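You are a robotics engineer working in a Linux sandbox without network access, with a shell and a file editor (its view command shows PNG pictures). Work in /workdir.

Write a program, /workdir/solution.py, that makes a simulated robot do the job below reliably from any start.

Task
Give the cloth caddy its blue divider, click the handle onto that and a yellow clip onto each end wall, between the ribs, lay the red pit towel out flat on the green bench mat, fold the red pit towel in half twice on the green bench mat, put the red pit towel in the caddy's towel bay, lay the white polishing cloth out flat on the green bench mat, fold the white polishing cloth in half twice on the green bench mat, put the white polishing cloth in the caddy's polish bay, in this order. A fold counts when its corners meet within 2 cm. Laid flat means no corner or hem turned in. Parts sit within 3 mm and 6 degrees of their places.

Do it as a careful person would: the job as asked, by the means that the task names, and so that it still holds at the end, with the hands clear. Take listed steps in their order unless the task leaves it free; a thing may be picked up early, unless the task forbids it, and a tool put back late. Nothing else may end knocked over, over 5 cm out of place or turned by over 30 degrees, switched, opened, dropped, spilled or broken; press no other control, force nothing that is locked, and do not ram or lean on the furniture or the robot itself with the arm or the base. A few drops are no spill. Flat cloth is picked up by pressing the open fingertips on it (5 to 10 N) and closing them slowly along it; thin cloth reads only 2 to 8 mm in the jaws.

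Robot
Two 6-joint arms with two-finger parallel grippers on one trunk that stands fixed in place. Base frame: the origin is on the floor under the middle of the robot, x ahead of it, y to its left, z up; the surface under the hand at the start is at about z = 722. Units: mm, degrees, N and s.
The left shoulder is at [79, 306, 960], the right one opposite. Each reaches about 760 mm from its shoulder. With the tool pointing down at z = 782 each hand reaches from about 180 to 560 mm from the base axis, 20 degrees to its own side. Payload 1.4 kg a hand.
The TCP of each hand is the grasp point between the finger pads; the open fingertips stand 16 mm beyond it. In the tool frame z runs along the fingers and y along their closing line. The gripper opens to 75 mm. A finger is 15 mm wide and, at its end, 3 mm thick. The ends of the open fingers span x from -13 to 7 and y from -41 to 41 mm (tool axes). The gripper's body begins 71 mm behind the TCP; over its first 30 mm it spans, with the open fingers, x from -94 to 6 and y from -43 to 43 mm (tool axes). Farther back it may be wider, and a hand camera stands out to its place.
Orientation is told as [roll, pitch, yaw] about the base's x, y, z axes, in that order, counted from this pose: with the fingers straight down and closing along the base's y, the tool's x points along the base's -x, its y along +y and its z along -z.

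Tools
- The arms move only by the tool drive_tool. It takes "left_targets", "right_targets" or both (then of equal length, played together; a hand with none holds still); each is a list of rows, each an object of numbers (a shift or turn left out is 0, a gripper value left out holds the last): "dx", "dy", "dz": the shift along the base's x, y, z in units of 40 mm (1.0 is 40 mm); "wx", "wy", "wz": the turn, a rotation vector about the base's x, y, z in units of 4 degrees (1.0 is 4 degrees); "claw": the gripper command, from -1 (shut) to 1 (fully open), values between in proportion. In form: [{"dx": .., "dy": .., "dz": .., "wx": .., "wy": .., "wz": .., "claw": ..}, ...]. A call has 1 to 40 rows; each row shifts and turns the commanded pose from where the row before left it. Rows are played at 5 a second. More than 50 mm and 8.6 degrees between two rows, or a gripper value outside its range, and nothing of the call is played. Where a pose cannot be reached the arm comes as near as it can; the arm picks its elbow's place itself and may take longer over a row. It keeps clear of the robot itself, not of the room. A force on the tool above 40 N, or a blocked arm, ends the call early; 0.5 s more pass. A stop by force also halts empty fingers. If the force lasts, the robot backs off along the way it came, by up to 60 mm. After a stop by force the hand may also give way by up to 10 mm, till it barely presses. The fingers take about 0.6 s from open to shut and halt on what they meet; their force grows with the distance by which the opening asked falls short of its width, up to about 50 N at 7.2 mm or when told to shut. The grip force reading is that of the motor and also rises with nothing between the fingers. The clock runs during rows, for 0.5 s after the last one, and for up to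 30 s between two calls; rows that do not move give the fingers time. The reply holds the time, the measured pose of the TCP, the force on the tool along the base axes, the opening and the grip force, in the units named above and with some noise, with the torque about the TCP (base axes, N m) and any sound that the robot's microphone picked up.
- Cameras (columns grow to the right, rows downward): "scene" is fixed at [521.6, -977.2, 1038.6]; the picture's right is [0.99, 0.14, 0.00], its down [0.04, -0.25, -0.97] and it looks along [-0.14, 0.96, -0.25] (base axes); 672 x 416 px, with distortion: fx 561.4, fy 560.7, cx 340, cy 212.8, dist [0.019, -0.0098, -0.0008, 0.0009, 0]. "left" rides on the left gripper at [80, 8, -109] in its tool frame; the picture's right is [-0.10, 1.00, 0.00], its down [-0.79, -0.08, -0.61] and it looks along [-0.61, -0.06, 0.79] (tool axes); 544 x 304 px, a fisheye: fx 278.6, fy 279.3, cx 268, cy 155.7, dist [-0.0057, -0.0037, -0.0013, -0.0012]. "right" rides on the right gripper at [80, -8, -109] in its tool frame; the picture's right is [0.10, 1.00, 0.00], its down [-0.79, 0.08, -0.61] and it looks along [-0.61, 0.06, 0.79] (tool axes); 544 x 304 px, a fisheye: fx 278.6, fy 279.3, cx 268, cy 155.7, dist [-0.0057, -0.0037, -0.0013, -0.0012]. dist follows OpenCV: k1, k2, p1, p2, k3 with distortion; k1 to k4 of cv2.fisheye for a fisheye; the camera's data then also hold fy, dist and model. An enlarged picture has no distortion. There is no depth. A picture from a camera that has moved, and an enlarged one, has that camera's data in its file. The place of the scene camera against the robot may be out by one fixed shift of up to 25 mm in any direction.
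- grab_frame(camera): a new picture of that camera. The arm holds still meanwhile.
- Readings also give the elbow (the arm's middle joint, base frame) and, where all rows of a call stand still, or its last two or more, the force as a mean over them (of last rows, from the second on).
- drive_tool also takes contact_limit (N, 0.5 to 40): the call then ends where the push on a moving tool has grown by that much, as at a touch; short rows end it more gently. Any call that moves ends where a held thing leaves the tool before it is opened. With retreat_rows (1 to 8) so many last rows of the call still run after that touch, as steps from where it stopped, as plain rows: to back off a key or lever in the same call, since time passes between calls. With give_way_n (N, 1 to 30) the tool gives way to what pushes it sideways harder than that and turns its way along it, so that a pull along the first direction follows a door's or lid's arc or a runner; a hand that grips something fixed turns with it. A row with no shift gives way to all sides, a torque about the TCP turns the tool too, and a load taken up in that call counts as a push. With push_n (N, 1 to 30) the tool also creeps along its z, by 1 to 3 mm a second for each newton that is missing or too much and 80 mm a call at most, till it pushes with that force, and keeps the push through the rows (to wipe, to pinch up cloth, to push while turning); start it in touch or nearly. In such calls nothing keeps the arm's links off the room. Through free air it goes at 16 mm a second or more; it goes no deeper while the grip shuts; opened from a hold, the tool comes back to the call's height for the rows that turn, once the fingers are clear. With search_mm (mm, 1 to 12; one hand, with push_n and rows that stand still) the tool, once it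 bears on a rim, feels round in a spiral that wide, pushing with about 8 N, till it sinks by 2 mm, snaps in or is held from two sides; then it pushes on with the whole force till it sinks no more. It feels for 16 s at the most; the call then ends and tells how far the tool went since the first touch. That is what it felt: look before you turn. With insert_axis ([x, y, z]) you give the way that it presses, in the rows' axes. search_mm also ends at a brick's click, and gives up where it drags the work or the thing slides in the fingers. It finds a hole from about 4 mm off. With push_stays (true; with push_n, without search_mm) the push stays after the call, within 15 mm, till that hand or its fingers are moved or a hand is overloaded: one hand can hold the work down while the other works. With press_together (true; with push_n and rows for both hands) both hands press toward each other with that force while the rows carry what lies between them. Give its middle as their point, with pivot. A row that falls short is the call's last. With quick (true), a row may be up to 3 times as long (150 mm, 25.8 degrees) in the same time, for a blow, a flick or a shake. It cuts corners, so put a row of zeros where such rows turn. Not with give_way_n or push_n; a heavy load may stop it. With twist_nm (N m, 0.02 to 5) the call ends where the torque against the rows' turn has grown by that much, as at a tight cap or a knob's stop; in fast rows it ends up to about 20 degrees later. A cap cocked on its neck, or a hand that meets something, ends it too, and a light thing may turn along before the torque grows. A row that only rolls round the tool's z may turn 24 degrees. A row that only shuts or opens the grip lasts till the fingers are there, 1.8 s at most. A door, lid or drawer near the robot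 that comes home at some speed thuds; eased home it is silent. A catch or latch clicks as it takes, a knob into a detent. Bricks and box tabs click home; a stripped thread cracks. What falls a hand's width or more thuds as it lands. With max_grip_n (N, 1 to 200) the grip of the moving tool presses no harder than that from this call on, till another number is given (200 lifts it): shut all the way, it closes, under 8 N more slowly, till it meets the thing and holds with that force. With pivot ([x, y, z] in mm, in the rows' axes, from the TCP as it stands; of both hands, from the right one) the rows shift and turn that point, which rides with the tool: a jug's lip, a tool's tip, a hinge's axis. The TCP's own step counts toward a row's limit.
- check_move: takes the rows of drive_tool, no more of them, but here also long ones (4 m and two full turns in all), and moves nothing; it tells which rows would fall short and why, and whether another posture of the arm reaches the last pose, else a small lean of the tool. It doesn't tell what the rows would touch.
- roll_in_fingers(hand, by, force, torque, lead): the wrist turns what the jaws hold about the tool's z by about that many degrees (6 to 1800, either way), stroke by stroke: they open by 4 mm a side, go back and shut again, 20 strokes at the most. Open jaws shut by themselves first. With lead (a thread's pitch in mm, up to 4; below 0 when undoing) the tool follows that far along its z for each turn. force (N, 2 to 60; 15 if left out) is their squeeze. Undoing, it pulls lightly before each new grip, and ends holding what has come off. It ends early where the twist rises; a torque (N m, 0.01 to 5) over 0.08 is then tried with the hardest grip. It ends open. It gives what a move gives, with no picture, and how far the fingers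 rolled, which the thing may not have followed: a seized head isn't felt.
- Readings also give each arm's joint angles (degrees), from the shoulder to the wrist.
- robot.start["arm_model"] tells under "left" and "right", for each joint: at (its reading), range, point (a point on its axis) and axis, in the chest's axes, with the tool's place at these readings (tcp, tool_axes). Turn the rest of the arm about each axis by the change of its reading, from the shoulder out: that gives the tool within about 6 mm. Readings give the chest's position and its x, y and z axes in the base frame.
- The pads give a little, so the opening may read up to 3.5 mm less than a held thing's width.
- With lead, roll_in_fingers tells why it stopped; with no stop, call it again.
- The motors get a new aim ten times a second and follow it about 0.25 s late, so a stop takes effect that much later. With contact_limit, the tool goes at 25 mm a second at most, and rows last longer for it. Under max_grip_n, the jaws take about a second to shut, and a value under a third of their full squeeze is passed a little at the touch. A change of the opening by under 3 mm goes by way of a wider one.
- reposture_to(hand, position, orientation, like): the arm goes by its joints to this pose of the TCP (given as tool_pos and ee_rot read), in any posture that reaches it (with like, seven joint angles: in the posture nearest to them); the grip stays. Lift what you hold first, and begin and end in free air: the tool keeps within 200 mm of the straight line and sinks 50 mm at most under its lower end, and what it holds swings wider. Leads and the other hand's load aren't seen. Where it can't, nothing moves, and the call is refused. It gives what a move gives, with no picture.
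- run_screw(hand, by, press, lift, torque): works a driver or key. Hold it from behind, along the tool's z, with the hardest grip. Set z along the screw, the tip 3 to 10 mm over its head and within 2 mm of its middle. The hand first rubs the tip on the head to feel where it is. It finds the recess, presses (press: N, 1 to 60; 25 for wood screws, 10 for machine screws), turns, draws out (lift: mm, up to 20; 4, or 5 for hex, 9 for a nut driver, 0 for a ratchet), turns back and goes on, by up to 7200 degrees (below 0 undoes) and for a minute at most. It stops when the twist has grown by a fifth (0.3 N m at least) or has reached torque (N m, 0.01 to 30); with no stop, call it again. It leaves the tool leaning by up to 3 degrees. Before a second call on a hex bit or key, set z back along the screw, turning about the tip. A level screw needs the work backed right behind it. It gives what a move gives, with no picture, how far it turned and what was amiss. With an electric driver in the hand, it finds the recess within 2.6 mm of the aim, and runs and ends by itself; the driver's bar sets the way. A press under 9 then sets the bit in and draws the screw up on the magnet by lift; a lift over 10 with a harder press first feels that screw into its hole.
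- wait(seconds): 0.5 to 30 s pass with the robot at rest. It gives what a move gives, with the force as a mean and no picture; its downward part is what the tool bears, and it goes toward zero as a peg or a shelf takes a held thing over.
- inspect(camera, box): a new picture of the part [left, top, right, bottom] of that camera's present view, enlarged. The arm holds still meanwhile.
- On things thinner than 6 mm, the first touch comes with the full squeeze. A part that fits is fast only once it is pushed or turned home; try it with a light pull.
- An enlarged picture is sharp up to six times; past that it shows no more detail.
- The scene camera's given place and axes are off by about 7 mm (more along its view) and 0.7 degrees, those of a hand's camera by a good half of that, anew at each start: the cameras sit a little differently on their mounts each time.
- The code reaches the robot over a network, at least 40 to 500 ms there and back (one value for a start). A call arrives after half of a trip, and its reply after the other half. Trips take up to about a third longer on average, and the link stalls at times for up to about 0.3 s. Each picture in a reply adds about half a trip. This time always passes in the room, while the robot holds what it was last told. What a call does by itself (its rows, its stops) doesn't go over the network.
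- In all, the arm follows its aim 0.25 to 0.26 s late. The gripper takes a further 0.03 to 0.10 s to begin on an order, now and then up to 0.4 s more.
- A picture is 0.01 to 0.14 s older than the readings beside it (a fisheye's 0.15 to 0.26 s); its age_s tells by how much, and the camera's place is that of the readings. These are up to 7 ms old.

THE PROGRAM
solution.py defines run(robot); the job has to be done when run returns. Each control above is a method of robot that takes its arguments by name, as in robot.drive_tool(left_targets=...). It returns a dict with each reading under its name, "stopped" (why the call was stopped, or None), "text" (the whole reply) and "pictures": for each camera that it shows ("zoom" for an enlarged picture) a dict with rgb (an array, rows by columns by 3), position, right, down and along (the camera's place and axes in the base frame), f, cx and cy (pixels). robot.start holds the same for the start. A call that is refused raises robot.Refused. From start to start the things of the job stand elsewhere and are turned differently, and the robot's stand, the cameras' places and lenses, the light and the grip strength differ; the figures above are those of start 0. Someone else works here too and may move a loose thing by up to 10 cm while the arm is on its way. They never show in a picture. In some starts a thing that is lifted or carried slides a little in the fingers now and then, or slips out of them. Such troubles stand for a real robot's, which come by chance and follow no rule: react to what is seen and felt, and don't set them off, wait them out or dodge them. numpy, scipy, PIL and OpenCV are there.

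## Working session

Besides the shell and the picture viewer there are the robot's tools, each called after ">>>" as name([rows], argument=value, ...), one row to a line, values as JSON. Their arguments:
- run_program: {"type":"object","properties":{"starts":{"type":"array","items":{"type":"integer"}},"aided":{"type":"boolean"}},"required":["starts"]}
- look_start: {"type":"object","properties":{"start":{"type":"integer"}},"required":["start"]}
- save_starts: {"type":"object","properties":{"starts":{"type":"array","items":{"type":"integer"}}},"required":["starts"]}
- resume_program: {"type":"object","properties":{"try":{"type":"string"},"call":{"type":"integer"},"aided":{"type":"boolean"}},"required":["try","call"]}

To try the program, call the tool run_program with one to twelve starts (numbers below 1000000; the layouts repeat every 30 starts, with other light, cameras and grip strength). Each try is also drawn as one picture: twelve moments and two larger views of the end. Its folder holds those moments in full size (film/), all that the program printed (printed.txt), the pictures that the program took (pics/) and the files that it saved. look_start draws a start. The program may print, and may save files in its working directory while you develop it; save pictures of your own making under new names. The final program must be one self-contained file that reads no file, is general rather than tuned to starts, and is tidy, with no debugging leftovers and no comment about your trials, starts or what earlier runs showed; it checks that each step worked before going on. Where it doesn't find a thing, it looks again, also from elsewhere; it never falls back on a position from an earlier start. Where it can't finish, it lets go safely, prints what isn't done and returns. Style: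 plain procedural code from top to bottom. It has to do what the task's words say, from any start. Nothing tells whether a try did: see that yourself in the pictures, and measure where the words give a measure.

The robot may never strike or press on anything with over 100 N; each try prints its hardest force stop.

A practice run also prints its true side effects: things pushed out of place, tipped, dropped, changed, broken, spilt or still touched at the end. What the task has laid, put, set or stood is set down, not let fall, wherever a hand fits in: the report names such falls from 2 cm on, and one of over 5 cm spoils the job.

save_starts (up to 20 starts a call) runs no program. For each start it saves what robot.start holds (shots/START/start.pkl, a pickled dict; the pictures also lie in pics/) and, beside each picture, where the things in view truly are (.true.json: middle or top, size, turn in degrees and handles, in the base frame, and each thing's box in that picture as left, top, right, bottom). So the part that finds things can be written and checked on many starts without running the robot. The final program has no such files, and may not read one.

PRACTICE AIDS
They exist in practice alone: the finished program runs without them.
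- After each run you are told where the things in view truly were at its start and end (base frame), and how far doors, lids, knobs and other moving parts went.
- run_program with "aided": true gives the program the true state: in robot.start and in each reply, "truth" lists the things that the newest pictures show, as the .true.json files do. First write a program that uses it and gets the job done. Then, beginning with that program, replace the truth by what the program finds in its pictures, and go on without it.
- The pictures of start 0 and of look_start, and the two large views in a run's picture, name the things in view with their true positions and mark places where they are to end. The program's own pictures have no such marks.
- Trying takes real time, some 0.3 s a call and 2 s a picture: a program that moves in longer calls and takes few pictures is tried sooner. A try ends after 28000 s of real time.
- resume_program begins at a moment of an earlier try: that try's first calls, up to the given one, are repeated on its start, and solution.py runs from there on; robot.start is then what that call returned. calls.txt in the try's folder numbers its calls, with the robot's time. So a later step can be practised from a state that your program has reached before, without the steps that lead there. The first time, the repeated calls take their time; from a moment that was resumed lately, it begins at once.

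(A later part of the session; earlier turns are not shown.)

```bash
cd /workdir; for s in 47 59 40; do echo "== $s"; grep -E "=====|above|dipped|searched|TEXT|pushed|released|carry|at grip|closed|pressed|Error|ERR|blocked" runs/012_start$s/log.txt | cut -c1-150 | head -64; done
```

```text
== 47
34 ===== divider 0 53.5
37 carry right divider cost 1.02 w 70.0 tilt 45.0 [ 0.0  3.5 14.2] [509.5  91.0 757.0]
46 at grip [-11.0  -4.0  -1.8] [0.2, -0.8, 2.3]
47 closed 69.0
62 above divider felt [-0.0  2.7 48.4] true [ 0.3  2.2 48.0] 0.0 1
63 dipped divider felt [-0.1  2.3 39.6] true [ 0.3  1.2 39.0] -1.0 1
67 pushed divider felt [-2.5  0.8 -0.4] true [ 0.3 -0.8  0.0] 0.0 0
68 released divider felt 0 true [ 0.3 -0.8  0.0] 0.0 0
73 ===== handle 0 100.8
78 carry left handle cost 0.8 w 20.0 tilt 8.0 [-1.9  0.0 -4.3] [509.1  90.5 788.0]
90 at grip [-3.0 -2.3  1.2] [0.7, 0.1, 2.5]
91 closed 19.0
112 above handle felt [0.5 0.1 9.3] true [ 2.1  1.5 10.0] 0.0 0
113 dipped handle felt [0.2 0.4 9.0] true [ 1.1  1.5 10.0] -1.0 0
115 TEXT assemble>mount>insert>feel_in>feel_in ['the left tool went since the first touch: [1.8, 0.8, 0.0]']
115 searched handle felt [3.0 0.5 6.6] true [ 4.1  1.5 10.0] 0.0 0
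127 above handle felt [ 0.2 -0.8 11.0] true [ 0.1 -1.5 12.0] 0.0 2
128 dipped handle felt [ 1.6 -0.8  9.8] true [ 1.1 -1.5 11.0] 0.0 2
130 TEXT assemble>mount>insert>feel_in>feel_in ['the left tool went since the first touch: [-0.9, -0.8, -0.3]']
130 searched handle felt [ 1.7 -3.9  7.3] true [ 2.1 -2.5 11.0] 1.0 6
140 above handle felt [ 5.7 -1.1 19.6] true [10.1 -2.5 20.0] 0.0 1
141 dipped handle felt [ 5.6 -2.1  9.2] true [10.1 -3.5 10.0] -1.0 1
143 TEXT assemble>mount>insert>feel_in>feel_in ['the left tool went since the first touch: [1.5, -0.7, -0.6]']
143 searched handle felt [ 5.5 -6.6  6.6] true [12.1 -4.5  9.0] -1.0 4
169 above handle felt [-0.7  0.7  7.6] true [-1.9 -1.5  7.0] 0.0 1
170 dipped handle felt [-1.0  0.5  7.3] true [-1.9 -2.5  6.0] 0.0 1
171 TEXT assemble>mount>insert>lower ['heard: snap']
172 released handle felt 0 true [-0.9 -0.5  0.0] 0.0 0
172 ===== clip -1 248.1
177 carry left clip cost 0.0 w 11.0 tilt -0.0 [-3.0  0.0 -4.0] [331.7  91.1 761.0]
183 at grip [-0.7  0.3 -0.5] [1.3, 0.0, 2.0]
184 closed 10.3
191 above clip felt [ 2.6 -3.3 19.4] true [ 6.7 -5.5 19.0] -1.0 2
192 dipped clip felt [-0.2 -1.3 13.7] true [ 3.7 -3.5 14.0] -1.0 1
194 TEXT assemble>mount>insert>feel_in>feel_in ['the left tool went since the first touch: [-0.1, -1.5, 0.2]']
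194 searched clip felt [-1.3 -4.1 12.8] true [ 3.7 -4.5 14.0] -1.0 2
203 above clip felt [ 1.3 -2.7 19.8] true [ 5.7  0.5 20.0] -1.0 1
204 dipped clip felt [-0.8 -1.5 13.2] true [ 3.7  1.5 14.0] -1.0 1
206 TEXT assemble>mount>insert>feel_in>feel_in ['the left tool went since the first touch: [0.3, -1.1, -0.1]']
206 searched clip felt [-1.3 -3.9 12.6] true [ 3.7 -0.5 14.0] 0.0 1
228 above clip felt [-0.2 -1.9 17.2] true [ 1.7 -0.5 18.0] 0.0 2
229 dipped clip felt [-2.4  1.7 11.7] true [-0.3  2.5 12.0] 0.0 2
231 TEXT assemble>mount>insert>feel_in>feel_in ['the left tool went since the first touch: [0.1, 0.6, -8.7]']
231 searched clip felt [0.7 4.3 0.9] true [-1.3  3.5  3.0] 1.0 5
232 pushed clip felt [-0.3  3.6 -1.1] true [-1.3  3.5  2.0] 0.0 2
233 pushed clip felt [-0.2  3.7 -3.4] true [-1.3  3.5  0.0] 0.0 2
234 released clip felt 0 true [-0.3  3.5  0.0] 1.0 0
244 pressed clip felt 0 true [-0.5  4.0  0.0] 1.0 0
257 pressed clip felt 0 true [-0.5  5.0  0.0] 1.0 0
265 pressed clip felt 0 true [-0.5  5.0  0.0] 1.0 0
270 ===== clip 1 409.2
275 carry left clip cost 2.01 w 11.0 tilt 16.0 [-0.7  0.0 -4.5] [394.7 -56.2 733.0]
275 carry left clip cost 10.33 w 36.0 tilt 50.0 [ 0.0 11.3 -2.4] [686.4  90.2 761.0]
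281 at grip [-2.0  1.6  0.8] [0.3, 0.8, 2.2]
282 closed 10.3
301 carry left clip cost 10.39 w 36.0 tilt 50.0 [ 0.0 11.3 -2.4] [686.3  89.4 761.0]
323 carry left clip cost 10.26 w 36.0 tilt 50.0 [ 0.0 11.3 -2.4] [686.1  90.0 761.0]
331 at grip [-4.1  8.2 -1.0] [1.1, -0.6, 2.5]
332 closed 35.8
349 above clip felt [ 1.0 -1.4 19.2] true [ 6.5 -6.0 18.0] -4.0 3
350 dipped clip felt [-0.2 -1.9 15.0] true [ 5.5 -6.0 15.0] -4.0 3
352 TEXT assemble>mount>insert>feel_in>feel_in ['the left tool went since the first touch: [25.0, -9.4, -23.8]', 'stopped in row 3 (left hand): it san
352 searched clip felt [ 29.5 -13.3  -9.2] true [ 33.5 -17.0 -10.0] -5.0 9
373 above clip felt [-0.2 -0.1 15.3] true [ 3.5  2.0 14.0] -3.0 2
== 59
34 ===== divider 0 55.4
37 carry right divider cost 1.36 w 70.0 tilt 48.0 [ 0.0  3.9 14.4] [509.2  46.5 757.0]
46 at grip [-3.1 -1.9  2.1] [-0.1, 0.1, 1.7]
47 closed 68.9
59 above divider felt [-0.1  2.6 49.4] true [ 0.4  3.3 50.0] 0.0 1
60 dipped divider felt [-0.1  2.1 39.7] true [-0.6  3.3 40.0] 0.0 1
62 TEXT assemble>mount>insert>feel_in>feel_in ['the right tool went since the first touch: [22.0, 14.3, -14.5]', 'stopped in row 3 (right hand): it sa
62 searched divider felt [26.6 22.3 25.7] true [29.4 26.3 27.0] 1.0 17
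77 above divider felt [ 1.3  1.1 46.3] true [-0.6 -0.7 44.0] 1.0 1
78 dipped divider felt [ 0.3 -1.3 41.7] true [-1.6 -2.7 41.0] 0.0 1
81 TEXT assemble>mount>insert>feel_in>feel_in ['the right tool went since the first touch: [0.9, 0.3, -1.7]']
81 searched divider felt [ 4.5  1.3 -1.7] true [0.4 0.3 0.0] 0.0 0
96 above divider felt [ 1.6  1.9 45.3] true [-4.5  2.4 45.0] 1.0 1
97 dipped divider felt [ 1.8  2.5 42.5] true [-3.5  3.4 42.0] 1.0 1
99 TEXT assemble>mount>insert>feel_in>feel_in ['the right tool went since the first touch: [0.0, -6.1, -18.0]', 'stopped in row 3 (right hand): it san
99 searched divider felt [ 8.3  6.1 20.0] true [ 4.8 10.1 21.0] 6.0 16
109 above divider felt [-0.4  0.9 45.0] true [-4.6  0.4 45.0] 1.0 1
110 dipped divider felt [-0.7  0.0 41.0] true [-4.6 -0.6 41.0] 1.0 1
112 TEXT assemble>mount>insert>feel_in>feel_in ['the right tool went since the first touch: [-1.0, 1.3, -1.3]']
112 searched divider felt [ 3.1  4.4 -1.2] true [0.5 1.3 1.0] 0.0 1
136 above divider felt [ 3.3  0.5 46.3] true [-2.6 -0.5 46.0] 1.0 2
137 dipped divider felt [ 1.6 -2.3 41.8] true [-3.8 -2.4 42.0] 1.0 3
147 pushed divider felt [3.9 0.8 2.4] true [0.4 0.3 3.0] 0.0 2
148 released divider felt 0 true [ 0.4 -0.7  1.0] 0.0 1
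157 pressed divider felt 0 true [0.0 0.0 1.0] 0.0 1
162 ===== handle 0 257.1
167 carry left handle cost 0.8 w 20.0 tilt 8.0 [-1.9  0.0 -4.3] [446.7  10.3 788.0]
175 at grip [-0.8  2.5 -1.3] [0.0, 1.2, 3.4]
176 closed 19.1
190 above handle felt [ 0.6  0.4 10.2] true [ 2.0 -0.1 11.0] 1.0 2
191 dipped handle felt [ 1.2  0.6 10.5] true [ 3.0 -0.2 11.0] 1.0 2
193 TEXT assemble>mount>insert>feel_in>feel_in ['the left tool went since the first touch: [0.9, 1.9, 0.2]']
193 searched handle felt [2.6 3.2 8.6] true [ 4.1  1.7 11.0] 1.0 2
220 above handle felt [ 0.6 -0.9 13.3] true [ 3.7 -4.3 14.0] 0.0 2
221 dipped handle felt [-0.2 -1.7  9.9] true [ 2.7 -4.2 12.0] 0.0 2
223 TEXT assemble>mount>insert>feel_in>feel_in ['the left tool went since the first touch: [2.3, 0.8, -0.3]']
223 searched handle felt [ 2.0 -2.9  8.0] true [ 5.8 -3.4 11.0] 2.0 2
232 above handle felt [-2.6 -1.5 10.3] true [-1.1 -1.9 11.0] 0.0 2
233 dipped handle felt [-2.9 -1.6  9.7] true [-1.1 -1.9 11.0] 0.0 2
235 TEXT assemble>mount>insert>feel_in>feel_in ['the left tool went since the first touch: [0.0, 1.4, -9.4]', 'heard: snap', 'stopped in row 3 (left h
235 searched handle felt [-0.6  0.2 -0.8] true [0.0 0.0 1.0] 0.0 1
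236 released handle felt 0 true [0.0 0.0 1.0] 0.0 1
236 ===== clip -1 366.4
242 carry left clip cost 2.67 w 11.0 tilt 16.0 [-0.7  0.0 -4.5] [268.8  -1.7 761.0]
251 at grip [0.1 0.1 1.0] [0.7, 0.7, 2.7]
252 closed 10.3
260 above clip felt [ 1.6 -2.8 20.7] true [ 2.6 -8.3 19.0] -1.0 4
261 dipped clip felt [ 0.8 -1.8 17.0] true [ 2.6 -7.3 16.0] -1.0 3
263 TEXT assemble>mount>insert>feel_in>feel_in ['the left tool went since the first touch: [0.7, 1.5, 0.9]']
263 searched clip felt [ 3.5  0.5 16.7] true [ 3.7 -6.4 16.0] 1.0 6
276 above clip felt [-0.1 -1.7 17.8] true [ 1.6 -8.2 16.0] 0.0 4
277 dipped clip felt [-2.4 -1.4 15.2] true [ 0.6 -7.1 14.0] 1.0 4
279 TEXT assemble>mount>insert>feel_in>feel_in ['the left tool went since the first touch: [0.3, 1.8, -1.2]']
279 searched clip felt [-0.4  1.3 12.7] true [ 0.6 -7.1 13.0] 1.0 9
292 above clip felt [ 0.3 -4.8 21.2] true [  1.4 -10.2  17.0] 1.0 8
293 dipped clip felt [-1.7 -0.2 16.3] true [-0.3 -6.1 13.0] 1.0 8
295 TEXT assemble>mount>insert>feel_in>feel_in ['the left tool went since the first touch: [-0.2, 2.3, -1.5]']
295 searched clip felt [ 1.8  2.9 14.3] true [ 0.8 -5.1 12.0] 0.0 13
307 above clip felt [ 2.9 -2.2 20.8] true [  4.4 -10.4  17.0] 0.0 8
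308 dipped clip felt [ 3.4 -3.5 19.8] true [  5.3 -11.5  17.0] 0.0 9
310 TEXT assemble>mount>insert>feel_in>feel_in ['the left tool went since the first touch: [0.9, -0.4, -0.3]']
310 searched clip felt [ 4.5 -5.9 17.5] true [  8.3 -12.7  15.0] 1.0 10
354 above clip felt [-1.0 -3.8 17.9] true [  0.4 -11.1  14.0] 2.0 8
355 dipped clip felt [-1.5 -3.7 17.0] true [  0.4 -10.1  14.0] 2.0 8
== 40
34 ===== divider 0 55.4
37 carry right divider cost 0.0 w 70.0 tilt 36.0 [ 0.0  2.3 13.8] [458.8  42.0 757.0]
52 at grip [-3.0 -0.4 -1.4] [-1.8, -0.1, 2.2]
53 closed 69.0
76 above divider felt [ 1.1  1.5 45.7] true [ 1.4  2.2 46.0] 0.0 1
77 dipped divider felt [ 0.6  0.2 39.4] true [ 0.4  0.2 40.0] -1.0 1
86 pushed divider felt [0.8 0.2 0.1] true [0.4 0.2 1.0] 0.0 1
87 released divider felt 0 true [0.4 0.2 0.0] 0.0 0
95 pressed divider felt 0 true [0.0 0.0 0.0] 0.0 0
103 pressed divider felt 0 true [0.0 0.0 0.0] 0.0 0
112 pressed divider felt 0 true [0.0 0.0 0.0] 0.0 0
117 ===== handle 0 164.1
122 carry left handle cost 0.86 w 20.0 tilt 8.0 [-1.9  0.0 -4.3] [459.7  42.3 788.0]
128 at grip [-1.1  0.8 -1.7] [0.7, 1.4, 5.0]
129 closed 18.9
153 above handle felt [-0.8  1.0 11.2] true [-1.8  1.7 11.0] -1.0 1
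154 dipped handle felt [-2.8  2.5 10.3] true [-3.8  2.7 10.0] -1.0 1
156 TEXT assemble>mount>insert>feel_in>feel_in ['the left tool went since the first touch: [0.6, -2.1, -10.1]', 'heard: snap', 'stopped in row 3 (left
156 searched handle felt [ 0.4 -0.5 -0.6] true [-0.8 -1.3  0.0] -1.0 1
157 released handle felt 0 true [-0.8 -1.3  0.0] -1.0 0
157 ===== clip -1 212.7
163 carry left clip cost 2.4 w 11.0 tilt 24.0 [ 0.5  0.0 -4.5] [282.2  43.5 761.0]
174 at grip [-4.4  4.6 -0.0] [0.5, 0.9, 2.2]
175 closed 10.4
187 above clip felt [ 2.2 -2.3 18.5] true [-4.2 -2.8 17.0] 0.0 1
188 dipped clip felt [-0.5  1.0 14.2] true [-6.2 -0.8 14.0] 0.0 0
190 TEXT assemble>mount>insert>feel_in>feel_in ['the left tool went since the first touch: [4.5, 3.8, -13.9]', 'heard: snap', 'stopped in row 3 (left 
190 searched clip felt [5.3 3.5 0.1] true [-1.2  0.2  0.0] -1.0 4
191 released clip felt 0 true [-1.2  0.2  0.0] -1.0 0
191 ===== clip 1 269.2
197 carry right clip cost 0.0 w 11.0 tilt -0.0 [-3.0  0.0 -4.0] [ 343.1 -164.5  733.0]
197 carry left clip cost 11.08 w 36.0 tilt 48.0 [ 0.0 10.9 -2.8] [636.0  42.1 761.0]
203 at grip [2.8 1.8 2.0] [-0.2, 0.6, 3.0]
204 closed 10.4
217 at grip [ 0.1 -1.7  1.1] [-2.5, 4.7, 1.6]
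218 closed 35.0
231 above clip felt [-0.7  0.5 12.1] true [-0.8 -1.0 13.0] -1.0 3
232 dipped clip felt [-1.0 -1.5 12.7] true [ 0.2 -3.0 13.0] -1.0 3
234 TEXT assemble>mount>insert>feel_in>feel_in ['the left tool went since the first touch: [-2.6, 4.4, -3.6]', 'stopped in row 3 (left hand): the arm 
234 searched clip felt [ 0.1  1.8 10.3] true [-2.8 -2.0  8.0] -1.0 23
235 pushed clip felt [ 3.3 -1.8  8.6] true [-0.8  0.1 11.0] 1.0 4
236 TEXT assemble>mount>insert>lower ['stopped in row 4 (left hand): the arm was blocked; the commanded pose is now the measured one']
236 pushed clip felt [ 3.9 -0.6  8.3] true [-0.7 -0.9 11.0] 1.0 3
237 released clip felt 0 true [-1.8  1.1  7.0] 0.0 23
246 TEXT assemble>mount>made_fast>press_home ['stopped in row 7 (left hand): the arm was blocked (hand on something outside); the commanded pose is no
247 pressed clip felt 0 true [-0.5  0.1  7.0] 1.0 21
257 TEXT assemble>mount>made_fast>press_home ['stopped in row 7 (left hand): the arm was blocked (hand on something outside); the commanded pose is no
258 pressed clip felt 0 true [-0.5  1.1  7.0] 1.0 22
269 TEXT assemble>mount>made_fast>press_home ['heard: snap', 'stopped in row 11 (left hand): the arm was blocked (hand on something outside); the comm
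270 TEXT assemble>mount>made_fast>press_home ['heard: pop']
270 pressed clip felt 0 true [-0.5  2.1  0.0] 0.0 0
299 ===== fold 512.1 {'stow': 'corner', 'span4': 72, 'fold2': 'over'}
316 TEXT do>fold>pinch_up ['stopped in row 7 (right hand): the held thing left the tool; the commanded pose is now the measured one']
322 ===== fold2 553.4
330 ===== stow 571.8 corner
```

```bash
cd /workdir; cat src/a_motion.py
```

```text
"""Assembles the cloth caddy, then lays out, folds and stows the towel and the polishing cloth.

Lengths are in mm, angles in degrees. A pose is a pair (position, rotation matrix) in the base frame.
"""
import cv2
import numpy as np
from scipy.linalg import block_diag
from scipy.spatial.transform import Rotation

# ---------------------------------------------------------------- geometry

UP = np.array([0.0, 0.0, 1.0])
FLAT = np.array([1.0, 1.0, 0.0])
S = {}  # what the program knows at present; filled by begin()


def turn(vector):
    return cv2.Rodrigues(np.radians(np.array(vector, float)))[0]


def yaw(angle):
    return turn([0, 0, angle])


def turn_vector(rotation):
    return Rotation.from_matrix(rotation).as_rotvec(degrees=True)


def length(vector):
    return np.linalg.norm(vector, axis=-1)


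def unit(vector):
    vector = np.asarray(vector, float)
    return vector / (length(vector)[..., None] + 1e-12)


def bearing(vector):
    return np.degrees(np.arctan2(vector[1], vector[0]))


def wrap(angle, period=360):
    return (angle + period / 2) % period - period / 2


def place(pose, points):
    """From a pose's own frame to the frame that the pose is given in."""
    return pose[0] + np.asarray(points, float) @ pose[1].T


def local(pose, points):
    return (np.asarray(points, float) - pose[0]) @ pose[1]


def compose(a, b):
    return place(a, b[0]), a[1] @ b[1]


def invert(pose):
    return -pose[0] @ pose[1], pose[1].T


def raised(pose, height):
    return pose[0] + height * UP, pose[1]


def shifted(pose, shift):
    return pose[0] + shift, pose[1]


def pivoted(pose, point, vector):
    """A pose turned about a point."""
    return point + turn(vector) @ (pose[0] - point), turn(vector) @ pose[1]


def at_height(point, z):
    return np.array([point[0], point[1], z], float)


# ---------------------------------------------------------------- the arms

SIDE = {'left': 1, 'right': -1}
DOWN = np.diag([-1.0, 1.0, -1.0])
TIP = np.array([4.0, 0.0, 16.0])  # the fingertips, in the tool frame
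UPPER_ARM, FOREARM, WRIST, ELBOW_BEND = 264.0, 252.2, 74.0, np.radians(13.77)
FLANGE = np.array([44.06, 0.0, 166.3])
JOINT_LOW = np.array([-143, -83, 42, -83, 7, -113])
JOINT_HIGH = np.array([143, 113, 170, 83, 173, 113])
DEAD_BAND = np.array([0.5, 1.1, 0.95, 0.83, 0.84, 0.85])  # how far friction and play keep a joint behind its command
PLAY = np.array([0.2, 0.06, 0.05, 0.08, 0.12, 0.2])
RATTLE = np.array([0.2, 0.1, 0.1, 0.25, 0.3, 0.3])
STIFFNESS = np.array([80.0, 80.0, 80.0, 10.0, 10.0, 10.0])  # N m per radian
# The room that the robot keeps round an arm, as balls: link (upper arm, forearm, wrist, tool), place on it and radius.
BALLS = np.array([[0, 0, 0, 10, 70], [0, 0, 0, -100, 52], [1, -35, 0, -200, 58], [1, -35, 0, -140, 42], [1, -35, 0, -80, 40],
                  [1, 0, 0, 0, 54], [1, 29, 0, 28, 43], [2, -67, 0, -4, 38], [2, -25, 0, 0, 38], [2, 20, 0, -10, 40],
                  [3, -44, 0, -110, 36], [3, -90, 50, -68, 15], [3, -90, -50, -68, 15], [3, -80, 0, -76, 22], [3, -12, 63, -66, 11],
                  [3, -12, -63, -66, 11], [3, 84, 0, -124, 17], [3, 40, 0, -112, 12], [3, -35, 45, -22, 14], [3, -35, -45, -22, 14],
                  [3, -4, 0, -4, 36]], float)
TABLE = 722.0
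CLEAR = TABLE + 128  # a TCP this high passes over everything on the bench

# Calibration, estimated from the pictures. For each arm: joint offsets (6), the camera's shift and turn on its
# mount (6), the arm base's shift and turn (6) and sag (3). For the mat and the caddy: x, y and yaw.
SLOT = {'left': slice(0, 21), 'right': slice(21, 42), 'mat': slice(42, 45), 'caddy': slice(45, 48)}
ARM_GUESS = np.r_[0, -0.5, 0.2, np.zeros(13), -0.55, 0, 0.04, 0.07, 0.42]
ARM_SPREAD = np.r_[0.6, 0.8, 1, 2.4, 1.4, 2.7, 3, 3, 3.7, [0.35] * 3, 5, 3, 3, 0.3, 0.5, 0.4, 0.03, 0.1, 0.3]


def arm_base(hand):
    return np.array([60.0, 300.0 * SIDE[hand], 960.0])


def forward(hand, joints):
    swing, shoulder, elbow, wrist, roll, spin = np.radians(joints)
    out = np.array([np.cos(swing), np.sin(swing), 0])
    side = np.array([-out[1], out[0], 0])
    pitch = shoulder + elbow + wrist
    links = np.array([UPPER_ARM, FOREARM, WRIST])
    slopes = np.array([shoulder, shoulder + elbow - ELBOW_BEND, pitch])
    centre = arm_base(hand) + out * (20 + links @ np.sin(slopes)) + UP * (links @ np.cos(slopes))
    ahead = out * np.sin(pitch) + UP * np.cos(pitch)
    x = out * np.cos(pitch) - UP * np.sin(pitch)
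    y = side * np.sin(roll) - ahead * np.cos(roll)
    rotation = np.column_stack([x * np.cos(spin) + y * np.sin(spin), y * np.cos(spin) - x * np.sin(spin),
                                ahead * np.sin(roll) + side * np.cos(roll)])
    return centre + rotation @ FLANGE, rotation


def inverse(hand, pose):
    """Joint angles for a pose; the elbow comes out straight if the pose is too far away."""
    centre = pose[0] - pose[1] @ FLANGE - arm_base(hand)
    swing = np.arctan2(centre[1], centre[0])
    out = np.array([np.cos(swing), np.sin(swing), 0])
    side = np.array([-out[1], out[0], 0])
    z = pose[1][:, 2]
    pitch = np.arctan2(z @ out, z[2]) % (2 * np.pi)
    radius, height = centre @ out - 20 - WRIST * np.sin(pitch), centre[2] - WRIST * np.cos(pitch)
    bend = np.arccos(max(-1, min(1, (radius ** 2 + height ** 2 - UPPER_ARM ** 2 - FOREARM ** 2) / (2 * UPPER_ARM * FOREARM))))
    shoulder = np.arctan2(radius, height) - np.arctan2(FOREARM * np.sin(bend), UPPER_ARM + FOREARM * np.cos(bend))
    roll = np.arccos(max(-1, min(1, z @ side)))
    x = out * np.cos(pitch) - UP * np.sin(pitch)
    y = side * np.sin(roll) - (out * np.sin(pitch) + UP * np.cos(pitch)) * np.cos(roll)
    spin = np.arctan2(y @ pose[1][:, 0], x @ pose[1][:, 0])
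    return np.degrees([swing, shoulder, bend + ELBOW_BEND, pitch - shoulder - bend - ELBOW_BEND, roll, spin])


def joint_error(errors, joints):
    """By how much the true joint angles exceed the motors' readings."""
    _, shoulder, elbow, wrist, roll, _ = np.radians(joints)
    on_wrist = (0.74 + 0.6 * np.sin(roll)) * np.sin(shoulder + elbow + wrist)
    on_elbow = on_wrist + 4.5 * np.sin(shoulder + elbow - ELBOW_BEND)
    error = errors[:6].copy()
    error[1:4] += errors[18:21] * [on_elbow + 7.9 * np.sin(shoulder), on_elbow, on_wrist]
    return error


def base_error(hand, errors):
    rotation = turn(errors[15:18])
    shift = errors[12:15] + [4.4 * errors[3], 2.2 * errors[4], 0]  # wrist offsets turn the hand more than they move its tips
    return arm_base(hand) + shift - rotation @ arm_base(hand), rotation


def errors_of(hand):
    return S['calibration'][SLOT[hand]]


def reading(hand):
    rotation = Rotation.from_euler('xyz', S['reply'][hand + '_ee_rot'], degrees=True).as_matrix()
    return np.array(S['reply'][hand + '_tool_pos'], float), rotation @ DOWN


def opening(hand):
    return S['reply'][hand + '_opening']


def true_joints(hand, read, errors):
    joints = inverse(hand, read)
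    return joints + joint_error(errors, joints) - PLAY * np.tanh((inverse(hand, S['command'][hand]) - joints) / 0.3)


def true_pose(hand, read, errors):
    return compose(base_error(hand, errors), forward(hand, true_joints(hand, read, errors)))


def tool(hand):
    """Where the TCP truly is."""
    return true_pose(hand, reading(hand), errors_of(hand))


def joints_for(hand, pose):
    return inverse(hand, compose(invert(base_error(hand, errors_of(hand))), pose))


def pose_at(hand, joints):
    return compose(base_error(hand, errors_of(hand)), forward(hand, joints))


def goal(hand):
    """Where the TCP will be after the moves planned so far."""
    return pose_at(hand, S['goal'][hand])


def reserve(hand, pose):
    """The least distance of a joint from the end of its useful range; below zero the pose is out of reach."""
    joints = joints_for(hand, pose)
    return min((joints - JOINT_LOW).min(), (JOINT_HIGH - joints).min())


def arm_balls(hand, joints):
    """The centres of the balls that fill an arm."""
    swing, shoulder, elbow, wrist = joints[:4]
    point, links = arm_base(hand) + 20 * yaw(swing)[:, 0], []
    for span, slope in ((UPPER_ARM, shoulder), (FOREARM, shoulder + elbow - np.degrees(ELBOW_BEND)), (WRIST, shoulder + elbow + wrist)):
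        rotation = yaw(swing) @ turn([0, slope, 0])
        point = point + span * rotation[:, 2]
        links.append((point, rotation))
    links.append(forward(hand, joints))
    return np.vstack([place(link, BALLS[BALLS[:, 0] == index, 1:4]) for index, link in enumerate(links)])


def balls_at(hand, pose):
    joints = joints_for(hand, pose)
    return arm_balls(hand, joints - joint_error(errors_of(hand), joints))


def arms_apart(left, right):
    """The gaps between all balls of the left arm and all of the right."""
    return length(left[..., :, None, :] - right[..., None, :, :]) - BALLS[:, 4:] - BALLS[:, 4]


def trunk_room(balls):
    """How far an arm stays from the beam that crosses the robot's trunk."""
    return (length(np.maximum(np.abs(balls - [0, 0, 831.5]) - [162, 420, 29.5], 0)) - BALLS[:, 4])[2:].min()


def aim(point, heading, tilt):
    """The pose with the fingertips at a point, leaning so that they point along a heading, with the jaws level."""
    rotation = yaw(heading) @ turn([0, -tilt, 0]) @ DOWN
    return point - rotation @ TIP, rotation


def outward(hand, point):
    return bearing(point - arm_base(hand))


def leaning(hand, point, rotation):
    """The pose with the fingertips at a point that the arm reaches with the least lean and spin away from a rotation."""
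    across, poses = yaw(outward(hand, point))[:, 1], []
    for lean in sorted(range(-60, 90, 3), key=abs):
        turned = turn(-lean * across) @ rotation
        spin = S['goal'][hand][5] + wrap(joints_for(hand, (point - turned @ TIP, turned))[5] - S['goal'][hand][5])
        turned = turned @ yaw(np.clip(spin, -104, 104) - spin)
        poses.append((point - turned @ TIP, turned))
        if reserve(hand, poses[-1]) > 4:
            return poses[-1]
    return max(poses, key=lambda pose: reserve(hand, pose))


def reach(hand, point, tilt=0):
    return leaning(hand, point, aim(point, outward(hand, point), tilt)[1])


# ---------------------------------------------------------------- moving

def forget_command(hand):
    """After a stop the robot takes the place where the hand stands as its new command."""
    S['command'][hand] = reading(hand)
    S['goal'][hand] = true_joints(hand, reading(hand), errors_of(hand))
    S['lead'][hand], S['trim'][hand] = np.zeros(6), np.zeros(6)
    S['push'][hand] = np.zeros(3)


def levers(hand, joints, point=TIP):
    """How a point of the tool moves with each joint, in mm a degree."""
    at = place(forward(hand, joints), point)
    return np.array([place(forward(hand, joints + step), point) - at for step in np.eye(6) * 0.01]) / 0.01


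def queue_row(hand):
    """Queues the command that takes the joints to their goal against friction and makes them give the push."""
    joints = S['goal'][hand]
    command = joints - joint_error(errors_of(hand), joints) + S['lead'][hand] + S['trim'][hand]
    if S['push'][hand].any():
        torques = np.degrees(levers(hand, joints)) @ S['push'][hand] / 1000
        command += np.degrees(torques / STIFFNESS)
    S['queue'][hand].append((forward(hand, np.clip(command, JOINT_LOW - [4, 4, 20, 4, 4, 4], JOINT_HIGH + 4)), S['claw'][hand]))


def route(hand, pose, count):
    """Joint angles along the straight line to a pose, or straight through joint space if that line can't be held."""
    start, first, last = goal(hand), S['goal'][hand], joints_for(hand, pose)
    swing = turn_vector(pose[1] @ start[1].T)
    shares = np.arange(count + 1) / count
    path = np.array([joints_for(hand, (start[0] + share * (pose[0] - start[0]), turn(share * swing) @ start[1])) for share in shares])
    low, high = np.min([JOINT_LOW, first, last], 0) - 2, np.max([JOINT_HIGH, first, last], 0) + 2
    if (path < low).any() or (path > high).any() or np.abs(np.diff(path, axis=0)).max() > 30:
        path = first + shares[:, None] * (last - first)
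    return path[1:]


def rows_needed(hand, pose, step):
    swing = max(length(turn_vector(pose[1] @ goal(hand)[1].T)), abs(joints_for(hand, pose)[5] - S['goal'][hand][5]) * 0.8)
    return int(max(length(pose[0] - goal(hand)[0]) / step, swing / 7)) + 1


def plan(hand, pose=None, claw=None, step=35, rows=None, push=None):
    """Queues a move (step: mm a row). The opening and the force on what the tips touch change evenly along it."""
    pose = pose or goal(hand)
    count = rows or rows_needed(hand, pose, step)
    for index, joints in enumerate(route(hand, pose, count)):
        S['lead'][hand] = np.clip(S['lead'][hand] + (joints - S['goal'][hand]) * DEAD_BAND / 0.2, -DEAD_BAND, DEAD_BAND)
        S['goal'][hand] = joints
        if claw is not None:
            S['claw'][hand] += (claw - S['claw'][hand]) / (count - index)
        if push is not None:
            S['push'][hand] = S['push'][hand] + (push - S['push'][hand]) / (count - index)
        queue_row(hand)


def pause(hand, rows):
    for _ in range(rows):
        queue_row(hand)


def plan_together(poses, step=35, **options):
    """Queues moves of one or both hands that begin and end at the same time."""
    longest = max(len(queue) for queue in S['queue'].values())
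    count = max(rows_needed(hand, pose, step) for hand, pose in poses.items())
    for hand, pose in poses.items():
        pause(hand, longest - len(S['queue'][hand]))
        plan(hand, pose, rows=count, **options)


def stagger():
    """Delays one hand's queued moves by as few rows as keep the arms apart."""
    if not all(S['queue'].values()):
        return
    rows = {hand: [(S['command'][hand], S['queue'][hand][0][1])] + S['queue'][hand] for hand in SIDE}
    left, right = (np.array([arm_balls(hand, inverse(hand, pose)) for pose, _ in rows[hand]]) for hand in SIDE)
    room, ticks, best = arms_apart(left[:, None], right).min(axis=(2, 3)), np.arange(len(left) + len(right)), (-np.inf, 0)
    for delay in range(-len(left), len(right) + 1):
        gaps = room[np.clip(ticks - max(delay, 0), 0, len(left) - 1), np.clip(ticks + min(delay, 0), 0, len(right) - 1)]
        best = max(best, (min(gaps.min(), 35) - 0.3 * abs(delay), delay))
    for hand in SIDE:
        S['queue'][hand][:0] = rows[hand][:1] * max(0, best[1] * SIDE[hand])


def play():
    """Runs the queued moves. Tells whether they ran to their end."""
    hands = [hand for hand in SIDE if S['queue'][hand]]
    rows = {hand: [] for hand in hands}
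    for index in range(max(len(queue) for queue in S['queue'].values())):
        steps = {}
        for hand in hands:
            pose, claw = S['queue'][hand][min(index, len(S['queue'][hand]) - 1)]
            steps[hand] = pose[0] - S['command'][hand][0], turn_vector(pose[1] @ S['command'][hand][1].T), claw
            S['command'][hand] = pose
        parts = 1 + int(max(max(length(shift) / 49.5, length(swing) / 8.5) for shift, swing, _ in steps.values()))
        for hand, (shift, swing, claw) in steps.items():
            values = np.r_[shift / 40 / parts, swing / 4 / parts, np.clip(claw / 37.5 - 1, -1, 1)]
            rows[hand] += [dict(zip(('dx', 'dy', 'dz', 'wx', 'wy', 'wz', 'claw'), values.tolist()))] * parts
    S['queue'] = {hand: [] for hand in SIDE}
    for first in range(0, len(rows[hands[0]]) if hands else 0, 40):
        S['reply'] = S['robot'].drive_tool(**{hand + '_targets': rows[hand][first:first + 40] for hand in hands})
        S['snaps'] += 'snap' in S['reply']['text'] or 'click' in S['reply']['text']
        if S['reply']['stopped'] or 'out of reach' in S['reply']['text']:
            for hand in hands:
                forget_command(hand)
            return False
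    return True


def travel(hand, pose, claw=None, height=CLEAR):
    """Queues a move that rises clear, crosses over and comes down to a pose."""
    start = goal(hand)
    if length((pose[0] - start[0]) * FLAT) > 12 or length(turn_vector(pose[1] @ start[1].T)) > 10:
        if start[0][2] < height - 5:
            plan(hand, raised(start, height - start[0][2]))
            pause(hand, 1)
        S['trim'][hand] = np.zeros(6)
        plan(hand, raised(pose, max(0, height - pose[0][2])), claw, step=42)
    plan(hand, pose, claw, step=25)


def tips(hand):
    return place(tool(hand), TIP)


def relax(hand):
    """Queues a row that takes all force off the hand where it stands."""
    S['goal'][hand] = joints_for(hand, tool(hand))
    S['lead'][hand], S['trim'][hand], S['push'][hand] = np.zeros(6), np.zeros(6), np.zeros(3)
    queue_row(hand)


def dip(hand, depth, rows):
    """Queues a move down by the shoulder alone, which leaves the other joints as they stand."""
    change = -depth / levers(hand, S['goal'][hand])[1, 2]
    S['lead'][hand][1] = np.sign(change) * DEAD_BAND[1]
    for _ in range(rows):
        S['goal'][hand] = S['goal'][hand] + [0, change / rows, 0, 0, 0, 0]
        queue_row(hand)


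def hover(hand, pose, height):
    """Queues a move to where a dip by a height ends in a pose."""
    target = joints_for(hand, pose)
    target[1] += height / levers(hand, target)[1, 2]
    plan(hand, pose_at(hand, target), step=7)
    pause(hand, 1)


def line_up(hand, pose, point=TIP, tolerance=0.9):
    """Lets the wrist make up for the other joints' friction, until a dip would take a point of the tool to its place in a pose.

    Tells whether it stood nearly right from the first."""
    target = joints_for(hand, pose)
    lever = levers(hand, target, point)
    sway = length(lever - lever[1] * lever[:, 2:] / lever[1, 2])
    urge, misses = np.zeros(6), []
    while play() and len(misses) < 7:
        joints = joints_for(hand, tool(hand))
        steps = np.linalg.solve(lever[[1, 3, 4]].T, (target - joints) @ lever)[1:]
        misses.append((np.abs(steps) * sway[3:5]).max())
        note('line', steps * sway[3:5])
        if misses[-1] <= tolerance + 0.3 * (len(misses) == 1):
            return len(misses) == 1
        for joint, step in zip((3, 4), steps):
            if abs(step) * sway[joint] > tolerance:
                way = np.sign(step)
                urge[joint] = urge[joint] * 1.3 + 0.14 * way if urge[joint] * way > 0 else 0.01 * way
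                S['lead'][hand][joint] = way * DEAD_BAND[joint]
                S['trim'][hand][joint] = np.clip(joints[joint] + step + urge[joint] - S['goal'][hand][joint], -3.5, 3.5)
        pause(hand, 1)
    return False
```

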